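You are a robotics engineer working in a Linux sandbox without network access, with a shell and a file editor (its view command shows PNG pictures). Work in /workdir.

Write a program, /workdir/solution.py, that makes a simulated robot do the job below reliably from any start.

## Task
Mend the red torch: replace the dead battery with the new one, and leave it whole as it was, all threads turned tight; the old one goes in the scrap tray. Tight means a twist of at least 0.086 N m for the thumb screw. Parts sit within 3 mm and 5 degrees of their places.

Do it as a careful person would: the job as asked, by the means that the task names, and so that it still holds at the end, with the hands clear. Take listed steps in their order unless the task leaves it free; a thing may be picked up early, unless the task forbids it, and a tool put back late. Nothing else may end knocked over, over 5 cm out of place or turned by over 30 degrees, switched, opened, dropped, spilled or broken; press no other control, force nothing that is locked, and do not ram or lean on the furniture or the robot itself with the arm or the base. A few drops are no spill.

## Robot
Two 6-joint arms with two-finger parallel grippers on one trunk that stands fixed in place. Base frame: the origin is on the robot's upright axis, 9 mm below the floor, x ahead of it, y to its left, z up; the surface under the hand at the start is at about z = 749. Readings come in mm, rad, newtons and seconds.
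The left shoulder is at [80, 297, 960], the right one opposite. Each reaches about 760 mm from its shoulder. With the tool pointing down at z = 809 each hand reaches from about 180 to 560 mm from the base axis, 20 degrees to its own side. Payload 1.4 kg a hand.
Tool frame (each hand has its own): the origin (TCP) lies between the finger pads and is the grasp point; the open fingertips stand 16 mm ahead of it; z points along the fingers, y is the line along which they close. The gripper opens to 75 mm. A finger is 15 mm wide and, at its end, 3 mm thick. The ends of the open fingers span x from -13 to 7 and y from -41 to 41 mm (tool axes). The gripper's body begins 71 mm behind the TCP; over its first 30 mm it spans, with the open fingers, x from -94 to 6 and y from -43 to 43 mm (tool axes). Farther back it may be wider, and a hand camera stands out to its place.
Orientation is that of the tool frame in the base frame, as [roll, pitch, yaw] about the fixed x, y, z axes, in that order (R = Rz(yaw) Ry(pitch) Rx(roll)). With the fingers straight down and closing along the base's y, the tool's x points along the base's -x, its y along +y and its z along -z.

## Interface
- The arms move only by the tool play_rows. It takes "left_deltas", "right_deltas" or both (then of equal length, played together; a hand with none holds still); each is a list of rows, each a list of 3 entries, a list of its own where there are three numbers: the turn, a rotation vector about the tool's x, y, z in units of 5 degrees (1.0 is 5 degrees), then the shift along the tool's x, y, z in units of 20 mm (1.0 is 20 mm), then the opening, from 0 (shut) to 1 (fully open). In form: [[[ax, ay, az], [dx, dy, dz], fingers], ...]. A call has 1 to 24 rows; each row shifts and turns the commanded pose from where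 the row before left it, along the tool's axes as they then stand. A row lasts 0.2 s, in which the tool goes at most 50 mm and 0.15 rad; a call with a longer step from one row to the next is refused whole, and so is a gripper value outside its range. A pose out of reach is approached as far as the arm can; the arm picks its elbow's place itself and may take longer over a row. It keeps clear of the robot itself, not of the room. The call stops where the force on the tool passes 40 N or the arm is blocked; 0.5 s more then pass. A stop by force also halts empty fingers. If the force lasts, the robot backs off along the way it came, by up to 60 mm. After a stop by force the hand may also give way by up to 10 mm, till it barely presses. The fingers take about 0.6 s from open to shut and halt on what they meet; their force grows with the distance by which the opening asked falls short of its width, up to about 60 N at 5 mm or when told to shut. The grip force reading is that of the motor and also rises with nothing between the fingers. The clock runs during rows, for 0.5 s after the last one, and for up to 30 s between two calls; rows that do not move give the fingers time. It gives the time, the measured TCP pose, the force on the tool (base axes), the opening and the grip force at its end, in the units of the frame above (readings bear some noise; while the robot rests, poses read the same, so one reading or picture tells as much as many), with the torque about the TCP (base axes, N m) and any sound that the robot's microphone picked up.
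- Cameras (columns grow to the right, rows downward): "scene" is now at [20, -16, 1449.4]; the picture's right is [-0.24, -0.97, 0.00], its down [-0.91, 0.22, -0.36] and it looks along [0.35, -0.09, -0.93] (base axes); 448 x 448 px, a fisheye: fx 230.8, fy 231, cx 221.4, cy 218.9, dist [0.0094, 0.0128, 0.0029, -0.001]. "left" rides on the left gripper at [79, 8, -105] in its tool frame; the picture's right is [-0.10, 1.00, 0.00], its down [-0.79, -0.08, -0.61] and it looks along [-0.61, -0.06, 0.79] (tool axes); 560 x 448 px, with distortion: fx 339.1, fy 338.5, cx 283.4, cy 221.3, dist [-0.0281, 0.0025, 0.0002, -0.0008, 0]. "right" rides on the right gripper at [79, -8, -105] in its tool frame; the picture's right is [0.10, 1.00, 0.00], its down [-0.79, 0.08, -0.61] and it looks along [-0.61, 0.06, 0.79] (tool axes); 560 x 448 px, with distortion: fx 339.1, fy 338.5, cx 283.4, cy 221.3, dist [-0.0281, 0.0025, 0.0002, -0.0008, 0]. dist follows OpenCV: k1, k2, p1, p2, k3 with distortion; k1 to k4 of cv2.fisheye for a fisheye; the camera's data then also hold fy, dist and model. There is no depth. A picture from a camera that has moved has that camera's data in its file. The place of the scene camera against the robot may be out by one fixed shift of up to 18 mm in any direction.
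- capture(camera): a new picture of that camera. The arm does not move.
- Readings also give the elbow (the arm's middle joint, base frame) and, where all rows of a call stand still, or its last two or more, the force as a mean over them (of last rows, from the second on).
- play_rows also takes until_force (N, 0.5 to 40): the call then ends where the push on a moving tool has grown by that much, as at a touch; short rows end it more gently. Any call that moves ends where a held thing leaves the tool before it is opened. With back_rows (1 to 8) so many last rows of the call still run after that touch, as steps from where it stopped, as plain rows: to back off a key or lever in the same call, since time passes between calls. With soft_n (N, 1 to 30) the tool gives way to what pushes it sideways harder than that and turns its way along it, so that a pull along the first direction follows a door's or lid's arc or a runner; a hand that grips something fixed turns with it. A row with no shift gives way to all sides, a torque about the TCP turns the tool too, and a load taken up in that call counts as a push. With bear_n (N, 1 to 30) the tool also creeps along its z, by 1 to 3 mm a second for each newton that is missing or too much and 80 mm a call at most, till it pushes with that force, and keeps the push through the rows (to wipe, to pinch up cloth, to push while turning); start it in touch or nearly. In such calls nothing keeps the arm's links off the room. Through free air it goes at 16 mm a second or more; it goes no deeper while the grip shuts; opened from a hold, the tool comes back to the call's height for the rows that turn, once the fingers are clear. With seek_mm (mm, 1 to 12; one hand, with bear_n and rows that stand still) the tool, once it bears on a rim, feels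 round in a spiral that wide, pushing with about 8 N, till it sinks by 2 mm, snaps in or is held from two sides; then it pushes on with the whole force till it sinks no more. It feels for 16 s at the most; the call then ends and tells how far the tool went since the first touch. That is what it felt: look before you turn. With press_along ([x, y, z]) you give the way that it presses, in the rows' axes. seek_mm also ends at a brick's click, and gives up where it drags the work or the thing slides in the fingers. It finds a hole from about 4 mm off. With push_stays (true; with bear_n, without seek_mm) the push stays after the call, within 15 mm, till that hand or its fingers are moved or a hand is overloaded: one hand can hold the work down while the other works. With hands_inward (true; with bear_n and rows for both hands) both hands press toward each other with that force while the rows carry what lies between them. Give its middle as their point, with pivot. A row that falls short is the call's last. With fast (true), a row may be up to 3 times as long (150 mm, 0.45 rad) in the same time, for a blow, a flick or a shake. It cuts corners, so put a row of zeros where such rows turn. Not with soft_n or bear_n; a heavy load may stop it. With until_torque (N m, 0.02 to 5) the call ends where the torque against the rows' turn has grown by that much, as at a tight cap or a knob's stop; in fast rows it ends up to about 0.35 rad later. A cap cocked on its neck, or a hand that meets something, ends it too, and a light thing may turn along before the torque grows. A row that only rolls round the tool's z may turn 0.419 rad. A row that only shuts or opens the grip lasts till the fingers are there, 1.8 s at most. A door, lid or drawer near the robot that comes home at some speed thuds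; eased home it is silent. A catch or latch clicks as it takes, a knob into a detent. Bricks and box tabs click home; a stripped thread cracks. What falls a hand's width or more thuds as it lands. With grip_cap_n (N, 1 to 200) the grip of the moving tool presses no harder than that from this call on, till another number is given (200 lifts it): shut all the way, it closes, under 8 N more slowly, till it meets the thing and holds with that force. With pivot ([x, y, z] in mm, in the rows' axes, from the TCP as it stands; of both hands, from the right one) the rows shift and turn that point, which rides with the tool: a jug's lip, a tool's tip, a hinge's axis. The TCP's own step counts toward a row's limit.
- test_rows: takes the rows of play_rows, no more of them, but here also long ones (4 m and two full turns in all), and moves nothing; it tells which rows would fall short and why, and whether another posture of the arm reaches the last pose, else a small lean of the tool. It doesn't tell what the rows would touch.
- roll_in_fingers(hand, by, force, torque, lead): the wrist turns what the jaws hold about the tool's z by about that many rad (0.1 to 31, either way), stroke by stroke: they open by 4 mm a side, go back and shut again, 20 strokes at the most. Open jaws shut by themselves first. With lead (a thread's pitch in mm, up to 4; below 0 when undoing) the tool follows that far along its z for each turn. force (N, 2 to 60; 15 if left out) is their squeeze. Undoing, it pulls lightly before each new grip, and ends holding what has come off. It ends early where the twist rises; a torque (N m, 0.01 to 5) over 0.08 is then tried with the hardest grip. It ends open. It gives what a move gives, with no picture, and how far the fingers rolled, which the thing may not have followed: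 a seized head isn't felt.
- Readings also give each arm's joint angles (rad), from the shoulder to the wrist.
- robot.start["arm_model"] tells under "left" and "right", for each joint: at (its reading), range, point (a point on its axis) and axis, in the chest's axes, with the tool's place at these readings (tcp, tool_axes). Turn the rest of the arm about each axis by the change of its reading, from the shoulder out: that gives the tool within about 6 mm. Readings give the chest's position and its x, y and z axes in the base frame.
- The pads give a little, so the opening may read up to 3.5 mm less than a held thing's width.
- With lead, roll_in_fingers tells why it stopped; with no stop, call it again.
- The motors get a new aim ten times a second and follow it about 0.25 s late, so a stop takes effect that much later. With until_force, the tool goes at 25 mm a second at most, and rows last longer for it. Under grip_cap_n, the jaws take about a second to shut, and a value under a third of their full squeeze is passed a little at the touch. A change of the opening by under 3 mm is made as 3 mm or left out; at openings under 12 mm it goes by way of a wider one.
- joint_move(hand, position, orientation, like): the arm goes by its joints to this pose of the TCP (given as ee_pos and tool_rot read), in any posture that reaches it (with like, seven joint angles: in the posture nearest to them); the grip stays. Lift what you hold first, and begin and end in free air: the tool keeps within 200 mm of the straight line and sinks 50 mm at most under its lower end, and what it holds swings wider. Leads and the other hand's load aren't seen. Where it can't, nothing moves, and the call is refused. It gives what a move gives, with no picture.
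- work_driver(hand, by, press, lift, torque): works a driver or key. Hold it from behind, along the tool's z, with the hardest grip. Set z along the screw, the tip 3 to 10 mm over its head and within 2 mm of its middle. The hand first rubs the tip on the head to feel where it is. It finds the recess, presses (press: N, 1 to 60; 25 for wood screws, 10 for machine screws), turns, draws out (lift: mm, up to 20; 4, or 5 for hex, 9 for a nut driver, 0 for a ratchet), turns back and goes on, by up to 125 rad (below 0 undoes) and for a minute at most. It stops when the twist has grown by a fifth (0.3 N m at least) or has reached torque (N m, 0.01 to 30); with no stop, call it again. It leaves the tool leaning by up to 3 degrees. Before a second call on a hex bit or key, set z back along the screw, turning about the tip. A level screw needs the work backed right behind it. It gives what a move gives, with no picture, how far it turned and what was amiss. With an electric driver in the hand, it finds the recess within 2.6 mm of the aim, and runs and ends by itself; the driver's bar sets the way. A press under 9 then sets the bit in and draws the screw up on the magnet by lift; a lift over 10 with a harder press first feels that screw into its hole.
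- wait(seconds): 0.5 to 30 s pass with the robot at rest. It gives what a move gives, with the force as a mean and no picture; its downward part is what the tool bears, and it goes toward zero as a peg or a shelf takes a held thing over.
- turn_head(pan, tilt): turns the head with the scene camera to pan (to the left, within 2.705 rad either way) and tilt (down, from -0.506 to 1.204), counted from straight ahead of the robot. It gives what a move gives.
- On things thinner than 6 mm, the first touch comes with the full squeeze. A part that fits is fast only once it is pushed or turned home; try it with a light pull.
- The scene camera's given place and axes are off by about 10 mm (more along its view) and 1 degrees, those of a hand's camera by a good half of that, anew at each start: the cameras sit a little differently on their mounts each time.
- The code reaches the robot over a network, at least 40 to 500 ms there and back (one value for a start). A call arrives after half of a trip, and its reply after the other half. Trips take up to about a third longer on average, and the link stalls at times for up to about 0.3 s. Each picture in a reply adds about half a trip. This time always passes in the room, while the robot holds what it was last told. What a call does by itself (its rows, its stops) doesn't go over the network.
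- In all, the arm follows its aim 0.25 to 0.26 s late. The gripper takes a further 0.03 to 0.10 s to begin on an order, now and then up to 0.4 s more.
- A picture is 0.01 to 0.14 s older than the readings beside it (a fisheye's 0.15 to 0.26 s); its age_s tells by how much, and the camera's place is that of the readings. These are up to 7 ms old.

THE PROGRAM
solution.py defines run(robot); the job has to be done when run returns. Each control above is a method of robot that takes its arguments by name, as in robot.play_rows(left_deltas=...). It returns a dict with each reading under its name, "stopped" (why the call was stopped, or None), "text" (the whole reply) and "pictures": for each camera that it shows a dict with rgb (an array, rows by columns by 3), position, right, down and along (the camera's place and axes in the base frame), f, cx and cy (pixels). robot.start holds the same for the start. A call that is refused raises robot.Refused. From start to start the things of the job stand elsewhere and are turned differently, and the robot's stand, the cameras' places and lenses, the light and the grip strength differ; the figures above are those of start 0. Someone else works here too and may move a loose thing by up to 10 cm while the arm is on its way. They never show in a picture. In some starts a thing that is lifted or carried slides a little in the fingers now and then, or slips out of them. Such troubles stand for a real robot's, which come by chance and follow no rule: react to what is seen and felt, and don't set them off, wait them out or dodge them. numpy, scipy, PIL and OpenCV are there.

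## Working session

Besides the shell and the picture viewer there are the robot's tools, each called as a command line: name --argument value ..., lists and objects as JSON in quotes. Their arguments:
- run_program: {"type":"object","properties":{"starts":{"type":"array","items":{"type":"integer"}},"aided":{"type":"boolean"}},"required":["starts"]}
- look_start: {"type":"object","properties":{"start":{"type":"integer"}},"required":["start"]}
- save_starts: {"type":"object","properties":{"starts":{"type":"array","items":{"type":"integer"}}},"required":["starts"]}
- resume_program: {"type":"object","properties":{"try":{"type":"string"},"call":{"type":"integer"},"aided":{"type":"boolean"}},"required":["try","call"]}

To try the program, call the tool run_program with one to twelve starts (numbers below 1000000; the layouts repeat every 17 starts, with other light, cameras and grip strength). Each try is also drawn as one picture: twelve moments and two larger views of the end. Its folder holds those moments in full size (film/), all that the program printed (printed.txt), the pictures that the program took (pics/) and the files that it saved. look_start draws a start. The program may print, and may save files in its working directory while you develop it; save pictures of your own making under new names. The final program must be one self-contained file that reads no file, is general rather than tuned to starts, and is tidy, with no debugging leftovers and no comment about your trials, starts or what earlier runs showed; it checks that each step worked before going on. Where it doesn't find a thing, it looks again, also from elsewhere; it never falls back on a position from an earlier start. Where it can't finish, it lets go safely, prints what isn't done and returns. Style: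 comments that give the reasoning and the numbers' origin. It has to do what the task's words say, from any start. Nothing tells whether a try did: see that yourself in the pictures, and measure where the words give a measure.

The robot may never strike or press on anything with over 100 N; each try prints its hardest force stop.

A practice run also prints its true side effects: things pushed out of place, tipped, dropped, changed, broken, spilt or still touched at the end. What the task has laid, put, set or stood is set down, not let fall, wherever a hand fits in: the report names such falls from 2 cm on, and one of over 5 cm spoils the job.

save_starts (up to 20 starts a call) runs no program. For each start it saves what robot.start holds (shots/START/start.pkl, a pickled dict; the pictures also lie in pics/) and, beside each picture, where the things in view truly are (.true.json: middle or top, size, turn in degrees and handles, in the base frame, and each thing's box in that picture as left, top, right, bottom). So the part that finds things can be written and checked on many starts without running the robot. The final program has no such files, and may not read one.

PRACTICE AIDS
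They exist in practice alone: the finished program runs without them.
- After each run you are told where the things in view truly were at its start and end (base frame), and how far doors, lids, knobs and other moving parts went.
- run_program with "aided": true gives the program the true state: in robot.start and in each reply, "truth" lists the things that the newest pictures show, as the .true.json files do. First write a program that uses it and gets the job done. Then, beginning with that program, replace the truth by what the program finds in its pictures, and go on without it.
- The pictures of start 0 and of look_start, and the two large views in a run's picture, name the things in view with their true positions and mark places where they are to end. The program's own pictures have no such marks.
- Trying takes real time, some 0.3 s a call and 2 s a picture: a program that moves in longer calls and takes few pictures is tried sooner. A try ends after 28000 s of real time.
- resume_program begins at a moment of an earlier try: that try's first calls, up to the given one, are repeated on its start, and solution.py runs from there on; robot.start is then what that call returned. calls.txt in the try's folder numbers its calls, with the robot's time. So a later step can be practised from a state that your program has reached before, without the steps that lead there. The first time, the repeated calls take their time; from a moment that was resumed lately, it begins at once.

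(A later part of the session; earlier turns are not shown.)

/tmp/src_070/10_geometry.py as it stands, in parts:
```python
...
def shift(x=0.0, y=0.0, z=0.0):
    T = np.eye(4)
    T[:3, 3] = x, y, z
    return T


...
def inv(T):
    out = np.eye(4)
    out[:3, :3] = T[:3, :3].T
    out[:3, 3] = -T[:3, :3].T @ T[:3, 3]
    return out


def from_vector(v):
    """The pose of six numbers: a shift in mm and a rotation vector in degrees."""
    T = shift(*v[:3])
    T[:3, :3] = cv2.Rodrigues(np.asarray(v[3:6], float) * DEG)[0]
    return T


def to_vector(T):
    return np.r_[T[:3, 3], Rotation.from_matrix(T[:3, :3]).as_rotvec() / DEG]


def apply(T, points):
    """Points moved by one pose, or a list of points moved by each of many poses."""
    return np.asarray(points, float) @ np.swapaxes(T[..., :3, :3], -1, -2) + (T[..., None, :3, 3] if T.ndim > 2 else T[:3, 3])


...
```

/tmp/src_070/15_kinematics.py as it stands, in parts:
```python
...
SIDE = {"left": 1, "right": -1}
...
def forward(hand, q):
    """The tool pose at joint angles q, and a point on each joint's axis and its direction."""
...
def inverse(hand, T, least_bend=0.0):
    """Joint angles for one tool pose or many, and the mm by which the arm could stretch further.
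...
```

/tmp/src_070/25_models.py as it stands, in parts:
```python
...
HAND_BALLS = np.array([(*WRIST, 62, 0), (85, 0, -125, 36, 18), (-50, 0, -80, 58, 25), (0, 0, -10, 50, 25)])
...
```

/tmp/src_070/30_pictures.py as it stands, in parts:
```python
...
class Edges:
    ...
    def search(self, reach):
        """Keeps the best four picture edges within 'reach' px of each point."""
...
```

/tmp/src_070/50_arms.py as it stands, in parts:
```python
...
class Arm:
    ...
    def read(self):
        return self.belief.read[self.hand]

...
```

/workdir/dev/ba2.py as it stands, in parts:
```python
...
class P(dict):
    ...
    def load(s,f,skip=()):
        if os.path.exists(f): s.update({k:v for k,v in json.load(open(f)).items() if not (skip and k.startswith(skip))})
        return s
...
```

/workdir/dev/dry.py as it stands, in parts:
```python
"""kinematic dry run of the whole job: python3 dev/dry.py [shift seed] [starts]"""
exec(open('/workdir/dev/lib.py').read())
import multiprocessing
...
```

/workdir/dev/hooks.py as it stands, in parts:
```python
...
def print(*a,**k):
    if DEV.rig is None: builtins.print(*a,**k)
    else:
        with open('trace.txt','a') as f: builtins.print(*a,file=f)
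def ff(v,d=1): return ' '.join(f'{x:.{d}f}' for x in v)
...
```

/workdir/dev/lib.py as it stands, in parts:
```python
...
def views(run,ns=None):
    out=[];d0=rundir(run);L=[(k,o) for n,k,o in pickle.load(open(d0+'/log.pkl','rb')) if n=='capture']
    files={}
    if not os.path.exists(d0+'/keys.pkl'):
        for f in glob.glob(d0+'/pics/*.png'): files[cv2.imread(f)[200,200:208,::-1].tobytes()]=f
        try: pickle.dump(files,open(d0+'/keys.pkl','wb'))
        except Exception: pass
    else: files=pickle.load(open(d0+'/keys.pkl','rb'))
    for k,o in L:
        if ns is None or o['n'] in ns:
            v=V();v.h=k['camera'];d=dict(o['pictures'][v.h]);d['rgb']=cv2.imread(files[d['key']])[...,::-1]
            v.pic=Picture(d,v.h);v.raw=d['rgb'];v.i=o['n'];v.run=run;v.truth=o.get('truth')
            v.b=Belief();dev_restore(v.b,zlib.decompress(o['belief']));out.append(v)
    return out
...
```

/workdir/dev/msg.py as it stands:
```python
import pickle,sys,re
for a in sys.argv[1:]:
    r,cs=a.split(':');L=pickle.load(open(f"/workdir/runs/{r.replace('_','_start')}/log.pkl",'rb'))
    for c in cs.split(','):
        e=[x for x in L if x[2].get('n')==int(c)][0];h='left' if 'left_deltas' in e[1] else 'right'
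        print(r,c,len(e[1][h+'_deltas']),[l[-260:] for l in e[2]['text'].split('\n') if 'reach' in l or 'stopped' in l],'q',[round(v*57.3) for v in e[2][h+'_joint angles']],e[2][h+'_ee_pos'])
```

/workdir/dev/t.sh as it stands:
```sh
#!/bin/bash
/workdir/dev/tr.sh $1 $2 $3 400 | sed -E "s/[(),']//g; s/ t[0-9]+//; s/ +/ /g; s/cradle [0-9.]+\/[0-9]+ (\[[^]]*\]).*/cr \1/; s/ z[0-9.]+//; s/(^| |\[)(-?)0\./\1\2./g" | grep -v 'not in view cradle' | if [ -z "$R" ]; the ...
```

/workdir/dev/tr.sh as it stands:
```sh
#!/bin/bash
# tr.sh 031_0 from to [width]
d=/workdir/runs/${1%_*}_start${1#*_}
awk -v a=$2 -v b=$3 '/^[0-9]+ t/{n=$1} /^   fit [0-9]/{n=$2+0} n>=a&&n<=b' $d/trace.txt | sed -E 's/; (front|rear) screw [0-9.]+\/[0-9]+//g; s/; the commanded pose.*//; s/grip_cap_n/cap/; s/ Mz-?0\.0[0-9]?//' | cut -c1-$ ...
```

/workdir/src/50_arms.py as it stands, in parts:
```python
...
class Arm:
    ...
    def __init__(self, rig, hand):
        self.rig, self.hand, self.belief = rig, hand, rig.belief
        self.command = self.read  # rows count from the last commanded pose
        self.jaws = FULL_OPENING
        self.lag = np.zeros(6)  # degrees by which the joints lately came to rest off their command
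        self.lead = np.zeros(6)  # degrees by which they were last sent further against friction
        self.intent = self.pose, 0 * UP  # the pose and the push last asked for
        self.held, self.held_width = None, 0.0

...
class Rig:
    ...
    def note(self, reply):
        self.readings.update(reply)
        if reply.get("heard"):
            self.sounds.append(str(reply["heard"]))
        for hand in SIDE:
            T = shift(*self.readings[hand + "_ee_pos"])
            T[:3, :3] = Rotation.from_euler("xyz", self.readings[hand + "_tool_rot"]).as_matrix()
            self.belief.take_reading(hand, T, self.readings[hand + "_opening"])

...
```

```bash
cd /workdir && cat > /tmp/c.py <<'EOF'
exec(open('/workdir/dev/lib.py').read())
import re,collections
def P(o,h):
    T=shift(*o[h+'_ee_pos']);T[:3,:3]=Rotation.from_euler('xyz',o[h+'_tool_rot']).as_matrix();return T
kinds=collections.Counter()
for d in sorted(glob.glob('runs/0[3-7]*_start*')):
    try: L=pickle.load(open(d+'/log.pkl','rb'))
    except Exception: continue
    for n,k,o in L[1:]:
        for l in o['text'].split('\n'):
            if 'reach' in l or 'stopped' in l or 'commanded' in l: kinds[re.sub(r'[\d.]+|left|right','#',l)[:260]]+=1
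for k,v in kinds.most_common(): print(v,k)
for d,h,a,b in (('070_start1','right',247,270),('070_start184','right',449,462),('070_start220','left',240,247)):
    L=pickle.load(open('runs/'+d+'/log.pkl','rb'));C=P(L[0][2],h)
    for n,k,o in L[1:]:
        if h+'_deltas' not in k: continue
        m=re.search(r'arm can: row (\d+)',o['text']);rows=k[h+'_deltas'][:int(m[1]) if m else None]
        for r,s,g in rows: C=C@from_vector(np.r_[np.array(s)*20,np.array(r)*5])
        if 'now the measured' in o['text']: C=P(o,h)
        if a<=o['n']<=b: print(d,o['n'],m and m[0],ff((P(o,h)-C)[:3,3]),'|',ff(to_vector(inv(C)@P(o,h))[3:]))
EOF
python3 /tmp/c.py
```

```text
46 stopped in row # (# hand): the torque grew by the amount asked; the commanded pose is now the measured one
17 # hand out of reach, approached as far as the arm can: row # (row #: the arm would meet the robot's body; short by # mm and # rad)
15 stopped in row # (# hand): the held thing # the tool; the commanded pose is now the measured one
14 # hand out of reach, approached as far as the arm can: row # (row #: the arm would meet the other arm; short by # mm and # rad)
5 stopped in row # (# hand): the arm was blocked; the commanded pose is now the measured one
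4 stopped in row # (# hand): the force on the tool passed its limit at # N (the readings are from after the stop); the commanded pose is now the measured one
3 # hand out of reach, approached as far as the arm can: row # (row #: joint # at its end (# is at the shoulder); short by # mm and # rad)
3 # hand out of reach, approached as far as the arm can: row # (row #: joint #, # at its end (# is at the shoulder); short by # mm and # rad)
2 stopped in row # (# hand): the arm was blocked (forearm on something outside); the commanded pose is now the measured one
070_start1 247 None -0.8 1.5 3.0 | 0.2 -0.4 0.2
070_start1 248 None 0.8 1.4 3.2 | 0.2 0.0 0.1
070_start1 249 arm can: row 9 36.4 64.4 118.2 | 20.1 -3.6 8.1
070_start1 250 None 28.3 58.2 104.2 | 17.8 -3.4 6.8
070_start1 251 None 4.5 1.3 9.7 | 2.8 0.5 0.9
070_start1 257 None 4.8 5.3 13.7 | 3.2 -0.5 1.1
070_start1 258 None 2.3 2.4 5.9 | 2.4 -0.2 0.5
070_start1 259 None 4.1 1.8 7.3 | 1.8 0.1 0.8
070_start1 260 None -2.1 -1.0 -1.7 | -1.4 -1.5 0.4
070_start1 268 arm can: row 3 -12.4 -6.1 -2.3 | -3.5 -3.4 3.5
070_start184 449 arm can: row 8 38.7 59.5 100.3 | -21.2 1.3 1.5
070_start184 450 None 30.9 53.6 86.9 | -18.8 1.6 1.8
070_start184 451 arm can: row 1 18.9 31.0 36.2 | -8.9 0.3 1.1
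070_start184 457 None 13.0 19.4 17.4 | -4.6 0.1 1.3
070_start184 458 arm can: row 1 19.5 33.3 18.1 | -8.8 0.3 1.4
070_start184 459 None 20.7 34.9 20.5 | -9.6 0.2 1.2
070_start184 460 None 13.9 23.7 10.4 | -7.3 0.2 0.9
070_start184 461 None 0.7 2.5 -31.4 | -6.6 -2.9 3.3
070_start220 240 None -1.8 -1.4 1.7 | 0.3 0.0 -0.0
070_start220 241 None 0.0 0.0 0.0 | 0.0 0.0 0.0
070_start220 242 None 1.1 -0.6 2.0 | -0.4 -0.3 0.1
070_start220 243 None -1.6 -0.7 5.7 | -0.1 0.1 0.1
070_start220 244 arm can: row 1 -19.4 -22.4 -36.5 | 4.6 3.0 4.3
070_start220 245 arm can: row 1 -27.6 -49.5 -47.9 | 5.8 3.3 8.3
070_start220 246 arm can: row 1 -35.0 -81.3 -54.7 | 6.7 3.2 13.8
```

```bash
cd /workdir && cat > /tmp/c.py <<'EOF'
exec(open('/workdir/dev/lib.py').read())
import re,collections
def P(o,h):
    T=shift(*o[h+'_ee_pos']);T[:3,:3]=Rotation.from_euler('xyz',o[h+'_tool_rot']).as_matrix();return T
def pts(h,C):
    q=inverse(h,C)[0];J=forward(h,q)[1]
    return np.vstack([J[2],J[3],J[4],apply(C,HAND_BALLS[1:,:3])])*[1,-SIDE[h],1],q
ok=[];bad=[]
for d in sorted(glob.glob('runs/0[3-7]*_start*')):
    try: L=pickle.load(open(d+'/log.pkl','rb'))
    except Exception: continue
    if L[0][2]['clock']>1: continue
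    for h in SIDE:
        C=P(L[0][2],h);sync=True
        for n,k,o in L[1:]:
            if h+'_deltas' not in k: continue
            m=re.search(r'(?:arm can:|stopped in) row (\d+)',o['text']);rows=k[h+'_deltas'][:int(m[1]) if m else None]
            for i,(r,s,g) in enumerate(rows):
                C=C@from_vector(np.r_[np.array(s)*20,np.array(r)*5])
                if sync and not(m and i==len(rows)-1) and (i%2==0 or i==len(rows)-1) and (h=='right' or C[0,3]<330): ok.append(pts(h,C)[0])
            if "robot's body" in o['text'] and sync:
                X,q=pts(h,C);bad.append(X);print(d[5:],o['n'],h[0],re.search(r'short by ([\d.]+)',o['text'])[1],' | '.join(ff(x,0) for x in X),'q',ff(q,0))
            if 'out of reach' in o['text']: sync=False
            if 'now the measured' in o['text']: C=P(o,h);sync=True
ok=np.array(ok);pickle.dump((ok,bad),open('/tmp/ok.pkl','wb'));print(ok.shape)
for j,name in enumerate(['elbow','w1','w2']):
    X=ok[:,j];print(name,'min x by y (cols -350..150) and z')
    for z in range(780,1260,40):
        row=[X[(X[:,2]>=z)&(X[:,2]<z+40)&(X[:,1]>=y)&(X[:,1]<y+50),0].min(initial=999) for y in range(-350,200,50)]
        if min(row)<260: print(z,' '.join('  -' if v>300 else f'{v:3.0f}' for v in row))
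EOF
python3 /tmp/c.py
```

```text
063_start0 185 l 23.0 -168 -373 1010 | 38 -307 1140 | 86 -292 1087 | 105 -402 1010 | 142 -265 1026 | 184 -295 957 q 18 -79 152 64 88 -60
063_start14 314 l 5.0 104 -289 1223 | 269 -247 1036 | 263 -249 962 | 178 -217 861 | 277 -311 904 | 251 -336 826 q 14 6 146 33 134 59
063_start3 290 l 2.0 79 -293 1224 | 243 -233 1042 | 231 -238 969 | 302 -347 932 | 215 -245 885 | 235 -295 817 q 20 -0 150 40 95 -106
070_start1 249 r 14.0 148 -47 1050 | 207 122 872 | 218 155 807 | 308 54 788 | 265 181 739 | 330 155 689 q 71 70 79 3 117 -59
070_start184 449 r 17.0 189 -144 1151 | 238 -86 911 | 268 -49 855 | 178 46 822 | 306 -6 789 | 291 60 736 q 50 44 133 -37 87 86
(18395, 6, 3)
elbow min x by y (cols -350..150) and z
980   -   -   -   -   - 239   -   -   -   -   -
1020   -   -   - 278 260 201 147   -   -   -   -
1060   -   - 287 254 209 140   -   -   -   -   -
1100 284 268 250 213 145 112   -   -   -   -   -
1140 220 221 194 137  45   -   -   -   -   -   -
1180  -8   8  93 100  90   -   -   -   -   -   -
1220  35  35  96   -   -   -   -   -   -   -   -
w1 min x by y (cols -350..150) and z
860   -   -   -   - 273 217 224 216 203 208   -
900   -   -   -   - 260 219 224 199 196 210   -
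940   -   - 262 257 247 217 225 196 197 199   -
980 290 261 263 257 214 189 183 171 179 163   -
1020 291 265 252 225 215 190 177 167 170 175   -
1060 296 277 221 211 196 190 188 166 187 258 222
1100   -  76 220 207 200 232 210 171 226 195 179
1140 259 232 218 221 259 253 227 243 181  26   -
1180 258 263 262 267 265 294   - 286 240 255   -
1220 255 268 280 270 292   -   - 294 279   -   -
w2 min x by y (cols -350..150) and z
780   -   -   -   -   -   -   - 234 250 220   -
820   -   -   -   -   - 278 238 224 210 215 222
860   -   - 251   - 238 281 254 254 204 205 226
900 288 257 249 257 237 251 252 256 216 212 218
940 290 261 241 257 237 251 218 200 184 188 176
980 292 276 254 268 235 221 212 196 180 188 200
1020   - 298 266 234 227 221 234 206 195 268 262
1060 289 135 254 247 251 241 267 211 184  48  25
1100 290 281 287 264 268 274   - 285 242 252   -
```

```bash
cd /workdir && dev/t.sh 070_8 240 258 170 | head -50; dev/t.sh 070_109 448 466 150
```

```text
240 L3 tip[-33.7 -.3 45.1] push[-.7 .1 3.8] o43.6 g50 
241 L3 tip[-33.1 .4 59.5] push[-.3 .1 .8] o43.6 g50 
242 L3 tip[-32.7 1.2 68.0] push[-.3 .1 1.7] o43.6 g50 
243 L4 tip[-33.2 .2 84.4] push[-.2 .2 .7] o43.6 g50 
244 R4 tip[21.5 4.1 62.3] push[1.2 -.8 .6] o0.0 g38 
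245 R4 tip[97.6 -32.7 104.3] push[-.6 .8 -.3] o0.0 g38 
 fit 246l .93 cr [-.8 -1.4 -.3 -.2 .1 -.1]
 > out 44.1 1.3 .0 39.2 -.2 .2 .2
 fit 247l .97 cr [-.3 -.1 -.2 -.0 .1 -.0]
 fit 247l .91 dead battery .91/184 [.5 -.0 -1.1 .1 .6 .1]
248 R14 tip[252.1 -312.9 227.5] push[.4 .5 -2.0] o74.9 g0 
249 L18 tip[17.4 -15.2 107.9] push[-5.0 -6.1 -2.3] o0.0 g39 {stopped: stopped in row 3 left hand: the held thing left the tool
Trying to put the dead battery in the scrap tray: the left arm stopped in row 3 left hand: the held thing left the tool
 > at play < drive < follow < travel < go < lower < set_down < fetch < scrap
== SNAP 249 trouble 473 s
250 L2 tip[17.8 -15.0 108.8] push[-.6 -.3 3.3] o7.9 g0 
251 L2 tip[18.0 -12.6 153.2] push[-.8 -.4 2.8] o7.9 g0 
252 L5 tip[-14.3 -17.0 132.8] push[.1 -.1 1.7] o74.9 g0 
 fit 253l .74 body .95/210 [3.0 1.2 -.2 .3 .2 .0]
 fit 253l .96 cr [-.6 .2 .5 .1 .1 .0]
 spot dead battery .37 [165 67 27 -139 l90]
 spot dead battery .84 [-38 35 35 2 l54]
 fit 253l .86 dead battery .86/114 [.4 -.5 -.6 .0 -1.5 1.0]
 true dead battery -27.8 .1 42.0 yaw 1 tilt 5 23 62
 true torch body 5.0 15.1 37.0 yaw 0 tilt 0 1 72
 > plan dead battery right 0 0 0 0 0 22 221 -174 15
254 L16 tip[-249.0 168.6 226.1] push[.2 -.2 -.6] o74.9 g0 
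255 R15 tip[-40.4 28.3 107.5] push[-.3 1.4 -1.6] o62.0 g0 
 fit 256r .95 cr [-1.5 .5 1.4 .0 .2 -.0]
 fit 256r .56 NO dead battery .56/99 [-.9 -2.5 -1.1 .8 .1 1.1]
 spot dead battery .39 [85 92 1 -88 l0]
 spot dead battery .87 [-38 34 35 -1 l57]
 fit 256r .97 dead battery .97/116 [.8 -6.1 -10.5 2.4 .5 -.4]
Trying to put the dead battery in the scrap tray: no hand can take the dead battery from where it is to where it has to go.
 > at plan < plan < reach_for < fetch < set_right < recover
== SNAP 256 trouble 603 s
257 R2 tip[-39.7 28.0 104.7] push[-.1 .4 -.5] o70.0 g0 
258 R2 tip[-40.7 27.4 155.3] push[-.1 -.3 .0] o70.0 g0 
Trying to put the dead battery in the scrap tray: no hand can take the dead battery from where it is to where it has to go.
 > at plan < plan < reach_for < fetch < set_right < recover
== SNAP 258 trouble 623 s
Trying to put the dead battery in the scrap tray: no hand can take the dead battery from where it is to where it has to go.
 > at plan < plan < reach_for < fetch < set_right < recover
== SNAP 258 trouble 627 s
dev_trouble:2479 < attempt:2386 < work:2392 < main:2494 < run:2490
== SNAP 258 end 627 s
 fit 448l .96 cr [.6 .2 -.1 .0 -.1 .0]
 fit 448l .69 NO front screw .69/77 [.7 .3 .4 -.2 .0 .0]
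 fit 448l .88 front screw .88/17 [.4 .5 3.4 1.9 -2.1 .1]
449 L5 tip[1.5 -8.7 101.2] push[-1.7 -.4 -2.7] o16.5 g41 
450 L4 tip[-.4 -6.9 100.2] push[-1.5 -.5 -2.3] o16.5 g41 
451 L4 tip[-2.8 -8.7 99.4] push[-1.0 -.4 -1.9] o16.5 g41 
452 L5 tip[-1.0 -6.8 96.6] push[-.9 -.3 -1.3] o16.5 g41 
 fit 453l .85 cr [-2.9 .4 -.0 -.1 .2 .1]
 fit 453l .75 front screw .75/16 [-.4 -.3 -.1 -.1 .1 .0]
454 L4 tip[-1.0 -8.5 90.4] push[-.1 -.1 .5] o16.5 g41 
455 L5 tip[-1.2 -8.0 89.5] push[-.0 .1 .7] o16.5 g40 
456 L5 tip[-5.1 -6.9 87.8] push[.6 .0 1.5] o16.5 g40 
457 L5 tip[-1.9 -9.2 86.8] push[.3 .2 1.7] o16.5 g40 
 > hover -31.7 -24.3 17.5 5.3 -7.2 -.2
458 L3 tip[-1.2 -6.6 85.4] push[-.3 -.1 .1] o16.5 g40 
 > down 16.06
459 L2 tip[-3.9 -8.9 83.6] push[-.2 -.0 -.1] o16.5 g40 
 > down 14.22
460 L5 tip[-2.6 -8.3 71.5] push[-.1 -.1 -3.3] o16.5 g40 
 > depth 2.0
461 L5 tip[-6.4 -8.4 72.7] push[.4 .2 -.2] o16.5 g40 
462 L2 tip[-2.6 -7.6 68.9] push[.3 .2 .8] o30.6 g0 
463 L2 tip[5.3 -4.3 104.6] push[.2 .0 2.0] o30.6 g0 
 fit 464l .88 cr [-.8 .2 .7 .0 .1 .1]
 fit 464l .00 NO front screw .12/54 [.1 .0 .6 -.1 .3 .0]
Trying to put the front screw back: the front screw isnt where it was.
 > at look < insert < fit_screw
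== SNAP 464 trouble 946 s
465 L2 tip[-.2 -5.3 104.3] push[.6 .1 1.6] o38.5 g0 
466 L2 tip[6.6 -3.1 148.2] push[.3 .3 1.0] o38.5 g0 
 > slid 3.36
== SNAP 466 13 front screw back 948 s
 > rear screw left 0 -100.87 127.13
```

```bash
cd /workdir && cat src/80_screws.py
```

```text
# ---------------------------------------------------------------------------------------------
# The thumb screws
# ---------------------------------------------------------------------------------------------

class Knob:
    """Turns a thumb screw with the fingertips, in strokes as long as the wrist allows, and carries
    it between the torch and the block."""

    PITCH = 0.7  # M4
    HEAD = 41  # the middle of the head over the screw's tip

    def __init__(self, rig, name):
        self.belief, self.name = rig.belief, name
        choices = []
        for self.arm, self.lean in itertools.product([arm for arm in rig.arms if arm.held] or rig.arms, (0, 15, 24, 32, 40)):
            sweep, at_block = (np.ptp(self.span(frame)) for frame in ("body", "block"))
            choices.append((min(sweep, 2 * at_block) - self.lean, self.arm, self.lean))
        merit, self.arm, self.lean = max(choices, key=lambda choice: choice[0])
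        if merit < 20:
            raise Trouble(f"no hand can work the {name}")
        self.low, self.high = self.span("body")
        self.screw, self.yaw = rig.belief.pose(name), None
        dev_say(name, self.arm.hand, self.lean, self.low, self.high)  #DEV

    def seat(self, frame):
        return (SOCKETS if frame == "block" else SCREWS)[self.name]

    @property
    def height(self):
        return (self.screw - self.belief.pose("body") @ SCREWS[self.name])[2, 3]

    def tool(self, screw, yaw, height=0.0):
        """The pads on the head of a screw at that pose. A lean brings the wrist, which stands
        beside the fingers' line, over the screw and so saves reach."""
        return shift(*apply(screw, (self.HEAD + height) * UP)) @ pointing(yaw, self.lean) @ inv(PADS)

    def span(self, frame):
        """The least and the greatest yaw of the hand at the screw's place in the torch or the block."""
        screw = self.belief.pose(frame) @ self.seat(frame)
        yaws = bearing(screw[:3, 3] - self.arm.shoulder) + np.arange(-116, 117, 4.0)
        room = self.arm.room(np.array([[self.tool(screw, yaw, height) for yaw in yaws] for height in (0, 50)])).min(0)
        barred = np.flatnonzero(np.r_[True, room < 7, True])
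        k = np.diff(barred).argmax()
        return yaws[[barred[k], max(barred[k], barred[k + 1] - 2)]]

    def look(self):
        belief, name = self.belief, self.name
        jolted(belief)
        picture = see(self.arm)
        belief.loosen(name, spread([0.1, 0.1, 1], 0.3))
        if belief.fit(picture, [name], 0.3) < 0.3:
            raise Trouble(f"the {name} isn't where it was")
        self.screw = belief.pose(name)

    def grip(self, yaw, squeeze):
        """Takes the head with the hand at that yaw, coming from afar or from the last stroke's end."""
        arm = self.arm
        if self.yaw is None:
            go(arm, self.tool(self.screw, yaw, 25), 40)
            self.look()
            arm.move(self.tool(self.screw, yaw, 2), 15)
        else:
            self.release()
            arm.drive([(self.tool(self.screw, a), 0 * UP, 34) for a in self.yaws(yaw)], fast=True)
        self.look()
        self.yaw = yaw
        arm.settle(self.tool(self.screw, yaw), 1, 3)
        grasp = self.tool(np.eye(4), yaw - yaw_of(self.screw))
        take_hold(Move(arm, grasp, grasp, None, PARTS[self.name], 34), self.name, squeeze)

    def yaws(self, end):
        return np.linspace(self.yaw, end, int(abs(end - self.yaw) / 23.5) + 2)[1:]

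    def release(self):
        """Leaves the screw standing in the cover."""
        self.arm.held, self.belief.load[self.arm.hand] = None, 0.0
        self.belief.put(self.name, raised(self.seat("body"), self.height), spread([0.3, 0.3, 1], 0.3), "cover")
        self.arm.drive([(self.tool(self.screw, self.yaw), 0 * UP, jaws) for jaws in (None, 34, 34)])

    def turn(self, end, push, **options):
        """One stroke, which follows the thread. A light push keeps the torch from walking."""
        start, yaws = self.yaw, self.yaws(end)
        try:
            self.arm.drive([(self.tool(self.screw, a, (a - start) / 360 * self.PITCH), -push * UP, None) for a in yaws],
                           fast=True, **options)
        finally:
            middle = (start + end) / 2
            self.yaw = middle + wrap(yaw_of(self.arm.pose) + 180 - middle)

    def insert(self, frame, rim):
        """Feeds the held screw into its hole in the cover or the block, and leaves it there."""
        spin = turn("z", self.span(frame).mean() + 180 - yaw_of(inv(self.belief.value[self.name])))
        fitting = Fitting(self.arm, frame, self.seat(frame) @ spin)
        fitting.enter(rim - fitting.seat[2, 3])
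        self.arm.press(fitting.tool(-2), 0 * UP)
        dev_say("depth", fitting.height)  #DEV
        if fitting.height > 12:
            raise Trouble(f"the {self.name} sticks in its hole")
        let_go(self.arm, frame, SEATED)
        self.belief.put(self.name, raised(self.seat(frame), 4 * (frame == "cover")), spread([0.5, 0.5, 1], 1.2), frame)
        self.yaw = None
        self.look()


def remove_screw(rig, name):
    if rig.belief.parent[name] == "block":
        return
    knob = Knob(rig, name)
    arm, sweep = knob.arm, (knob.high - knob.low) / 360
    for turns in np.arange(sweep, 14, sweep):
        knob.grip(knob.low, 50 if turns == sweep else 25)
        if turns < 4.8:  # five turns of the thread are in the body
            knob.turn(knob.high, 2)
            continue
        # A screw that is let go at the thread's end catches again, so it is drawn up while turning.
        knob.turn(knob.high - 30, -0.5)
        knob.yaw = knob.high
        arm.press(knob.tool(knob.screw, knob.high, 15), 0 * UP)
        if drawn_out(arm) > 11:
            arm.press(raised(arm.pose, 28), 0 * UP, grip_cap_n=50)
            knob.insert("block", BLOCK_TOP)
            return
        arm.press(knob.tool(knob.screw, knob.high), 0 * UP)
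    raise Trouble(f"the {name} doesn't come free")


def fit_screw(rig, name):
    if rig.belief.parent[name] == "cover":
        return
    knob = Knob(rig, name)
    knob.grip(knob.span("block").mean(), 50)
    knob.arm.press(raised(knob.arm.pose, 42), 0 * UP)
    knob.insert("cover", COVER_TOP)


def tighten_screw(rig, name):
    knob = Knob(rig, name)
    arm = knob.arm
    for _ in np.arange(0, 14, (knob.high - knob.low) / 360):
        knob.grip(knob.high, 30)
        try:
            knob.turn(knob.low, 2.5, until_torque=0.1)
            stopped = False
        except Trouble as trouble:
            if "torque" not in str(trouble):
                raise
            stopped = True
        dev_say("twist", arm.twist, knob.height)  #DEV
        if stopped or arm.twist > 0.08:
            knob.grip(knob.high, 54)
            twists = []
            for _ in range(6):
                knob.turn(knob.yaw - 7, 2.5)
                twists.append(arm.twist)
            dev_say("proof", 100 * np.array(twists).round(2), knob.height)  #DEV
            if np.median(twists[1:]) > 0.14:
                break
    else:
        raise Trouble(f"the {name} doesn't get tight")
    knob.release()
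    arm.move(raised(arm.pose, 30))
    knob.look()
    if knob.height > 1.5:
        raise Trouble(f"the {name} binds before it is down")
```

```bash
cd /workdir && R=1 dev/t.sh 070_109 436 450 150; python3 dev/msg.py 070_109:447,452,457;  grep -n "screw left\|screw right\|hover" runs/070_start109/trace.txt
```

```text
436 L1 tip[-32.7 61.8 77.7] r[.0 -.5 -.5] push[.1 -.1 -.1] o5.3 g0 
437 L2 tip[-33.5 60.4 93.6] r[.1 .1 .2] push[-.2 -.1 .0] o50.2 g0 
 fit 438l .92 cr [-.2 -.5 -.3 -.0 .1 -.0]
 > clip .96 -1
== SNAP 438 12 handles clip on 863 s
 > front screw left 15 -93.42 114.58
439 L16 tip[-182.8 96.4 64.1] r[35.4 14.7 -.4] push[-.1 .4 .2] o40.0 g0 
 fit 440l .85 cr [-.4 1.0 -.6 .0 .0 .2]
 fit 440l .97 front screw .97/67 [.0 .1 .1 .0 -.5 .0]
441 L2 tip[-185.1 96.9 40.3] r[35.6 14.8 -.0] push[-.2 -.1 1.3] o40.0 g0 
 fit 442l .84 cr [-.5 .3 -1.1 .1 .1 .0]
 fit 442l .89 front screw .89/71 [.0 .0 .2 .1 -.2 .0]
443 L1 tip[-184.6 96.4 40.4] r[35.5 15.0 .1] push[.1 -.0 -.3] o40.0 g0 
444 L1 tip[-186.0 95.7 40.2] r[35.1 14.9 .2] push[.2 -.0 -.4] o40.0 g0 
445 L2 cap=50 tip[-186.1 95.1 40.2] r[35.2 14.9 -.3] push[-.0 .4 -.6] o16.5 g42 
446 L8 tip[-185.8 96.2 83.9] r[35.1 15.3 -.3] push[.2 .0 -1.4] o16.5 g41 
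447 L18 tip[40.8 .8 131.0] r[10.8 12.9 -.2] push[.1 .0 -1.4] o16.5 g41 
 fit 448l .96 cr [.6 .2 -.1 .0 -.1 .0]
 fit 448l .69 NO front screw .69/77 [.7 .3 .4 -.2 .0 .0]
 fit 448l .88 front screw .88/17 [.4 .5 3.4 1.9 -2.1 .1]
449 L5 tip[1.5 -8.7 101.2] r[10.2 -9.1 -.6] push[-1.7 -.4 -2.7] o16.5 g41 
450 L4 tip[-.4 -6.9 100.2] r[10.7 -9.4 -.5] push[-1.5 -.5 -2.3] o16.5 g41 
070_109 447 18 [] q [34, 41, 0, 68, 56, 86, 3] [439.7, 32.1, 891.1]
070_109 452 5 [] q [33, 63, 0, 40, 86, 86, 3] [410.0, 52.3, 854.6]
070_109 457 5 [] q [34, 64, 0, 40, 86, 86, 3] [406.8, 52.2, 844.5]
30:   > front screw left 15 -97.33 114.67
111:   > hover 0.1 -0.1 29.5 -0.1 0.0 0.0
124:   > rear screw left 0 -101.09 126.91
198:   > hover 0.3 -0.3 28.8 -0.3 0.1 -0.0
379:   > hover -1.1 -1.9 31.7 -0.3 -0.0 0.1
441:   > hover -0.2 1.6 10.9 0.3 0.0 0.3
488:   > hover 0.1 0.4 11.9 0.1 0.1 0.1
528:   > hover 0.2 -0.3 16.8 0.0 -0.1 0.0
586:   > front screw left 15 -93.42 114.58
611:   > hover -31.7 -24.3 17.5 5.3 -7.2 -0.2
630:   > rear screw left 0 -100.87 127.13
655:   > hover -0.4 0.8 35.8 0.1 0.0 -0.0
671:   > hover -0.2 0.0 35.0 -0.1 0.1 -0.0
687:   > front screw left 15 -93.27 114.73
697:   > front screw left 15 -93.23 114.77
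707:   > front screw left 15 -93.37 114.63
717:   > front screw left 15 -93.4 114.6
```

```bash
cd /workdir && sed -n '/    def fit(/,$p' src/40_belief.py; sed -n '/^def try_pose/,/^def detect/p;/^def ranked/,/^$/p' src/30_pictures.py; ls runs/070_start8/film | tail -3
```

```text
    def fit(self, picture, names, enough=0.45, shapes=None, near=None):
        """Fits the named things to a picture, from the poses 'near' if given. Returns the share
        of their edges that it shows, and learns from it only if that is enough."""
        shapes = shapes or [self.shape[name] for name in names]
        poses, jacobians = zip(*(self.relative(name, picture.camera) for name in names))
        # Only the things' poses before the camera are searched. The rest of the state follows
        # by its correlation with them.
        J = np.vstack(jacobians)
        root = np.linalg.cholesky(J @ self.cov @ J.T + 1e-6 * np.eye(len(J)))

        def whitened(goals):
            rest = [to_vector(inv(self.pose(name, picture.camera)) @ T) for name, T in zip(names, goals)]
            return np.linalg.solve(root.T @ root + 0.01 * np.eye(len(J)), root.T @ np.concatenate(rest))

        match = Match(picture, shapes, poses, root, self.scene(self.pose(picture.camera), names), near and whitened(near))
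        share = match.share * (ramp(match.filling(), 0.3, 0.6) if len(names) == 1 and match.share else 1)
        dev_fit(self, picture, names, match, root @ match.z, share, enough)  #DEV
        if share >= enough:
            gain = np.linalg.solve(root, J @ self.cov).T
            self.cov = self.cov - gain @ (np.eye(len(J)) - np.linalg.inv(match.information)) @ gain.T
            self.cov = (self.cov + self.cov.T) / 2
            self.correct(gain @ match.z)
            # A large correction is not quite linear: a second step lands on the fitted poses.
            self.correct(gain @ whitened(match.poses))
        return share

    def refit(self, picture, name, guesses, sigma, about=np.eye(4), enough=0.5):
        """Fits a thing from several guesses at its pose in its parent's frame, and keeps the best."""
        parent, old = self.parent[name], (self.value[name], self.cov.copy())

        def share(guess, enough=np.inf):
            self.put(name, guess, spread(0.1, 0.1), parent)
            self.loosen(name, sigma, about)
            return self.fit(picture, [name], enough)

        if share(max(guesses, key=share), enough) >= enough:
            return True
        self.value[name], self.cov = old
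        return False

    def correct(self, step):
        for name, i in self.index.items():
            old = self.value[name]
            self.value[name] = old + step[i] if old.ndim == 1 else old @ from_vector(step[i])


def try_pose(picture, shape, T, doubt, others):
    """Matches a shape from a first guess T, which has the spread 'doubt'. Returns a score and the pose."""
    match = Match(picture, [shape], [T], np.diag(doubt), others)
    T = match.poses[0]
    # A few edges fit anywhere, so a shape that is mostly hidden counts for less.
    whole = len(Edges(picture, shape, T, [(shape, T)]))
    shown = picture.shows(picture.project(apply(T, shape.skin))).mean() * match.count / (whole + 1)
    return match.share * ramp(match.filling(), 0.45, 0.8) * ramp(shown, 0.1, 0.6), T


def detect(picture, view, shape, region, others, doubt, count):
    """Scores and poses before the camera of a shape that lies on a plane."""
    return [try_pose(picture, shape, view @ T, doubt, others)
            for T in likely_places(picture, view, shape, region, others, count)]


def ranked(matches):
    return sorted(matches, key=lambda match: -match[0])
09_293s.png
10_349s.png
11_442s.png
```

```bash
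cd /workdir && python3 - <<'EOF'
import cv2,numpy as np
a=cv2.imread('runs/070_start109/fit_0448.jpg');b=cv2.imread('runs/070_start8/fit_0253.jpg');c=cv2.imread('runs/070_start8/fit_0256.jpg')
cv2.imwrite('/tmp/m.png',np.hstack([cv2.resize(x[100:800,210:910],(560,560),interpolation=cv2.INTER_AREA) for x in (a,b,c)]))
EOF
```

```text
(no output)
```

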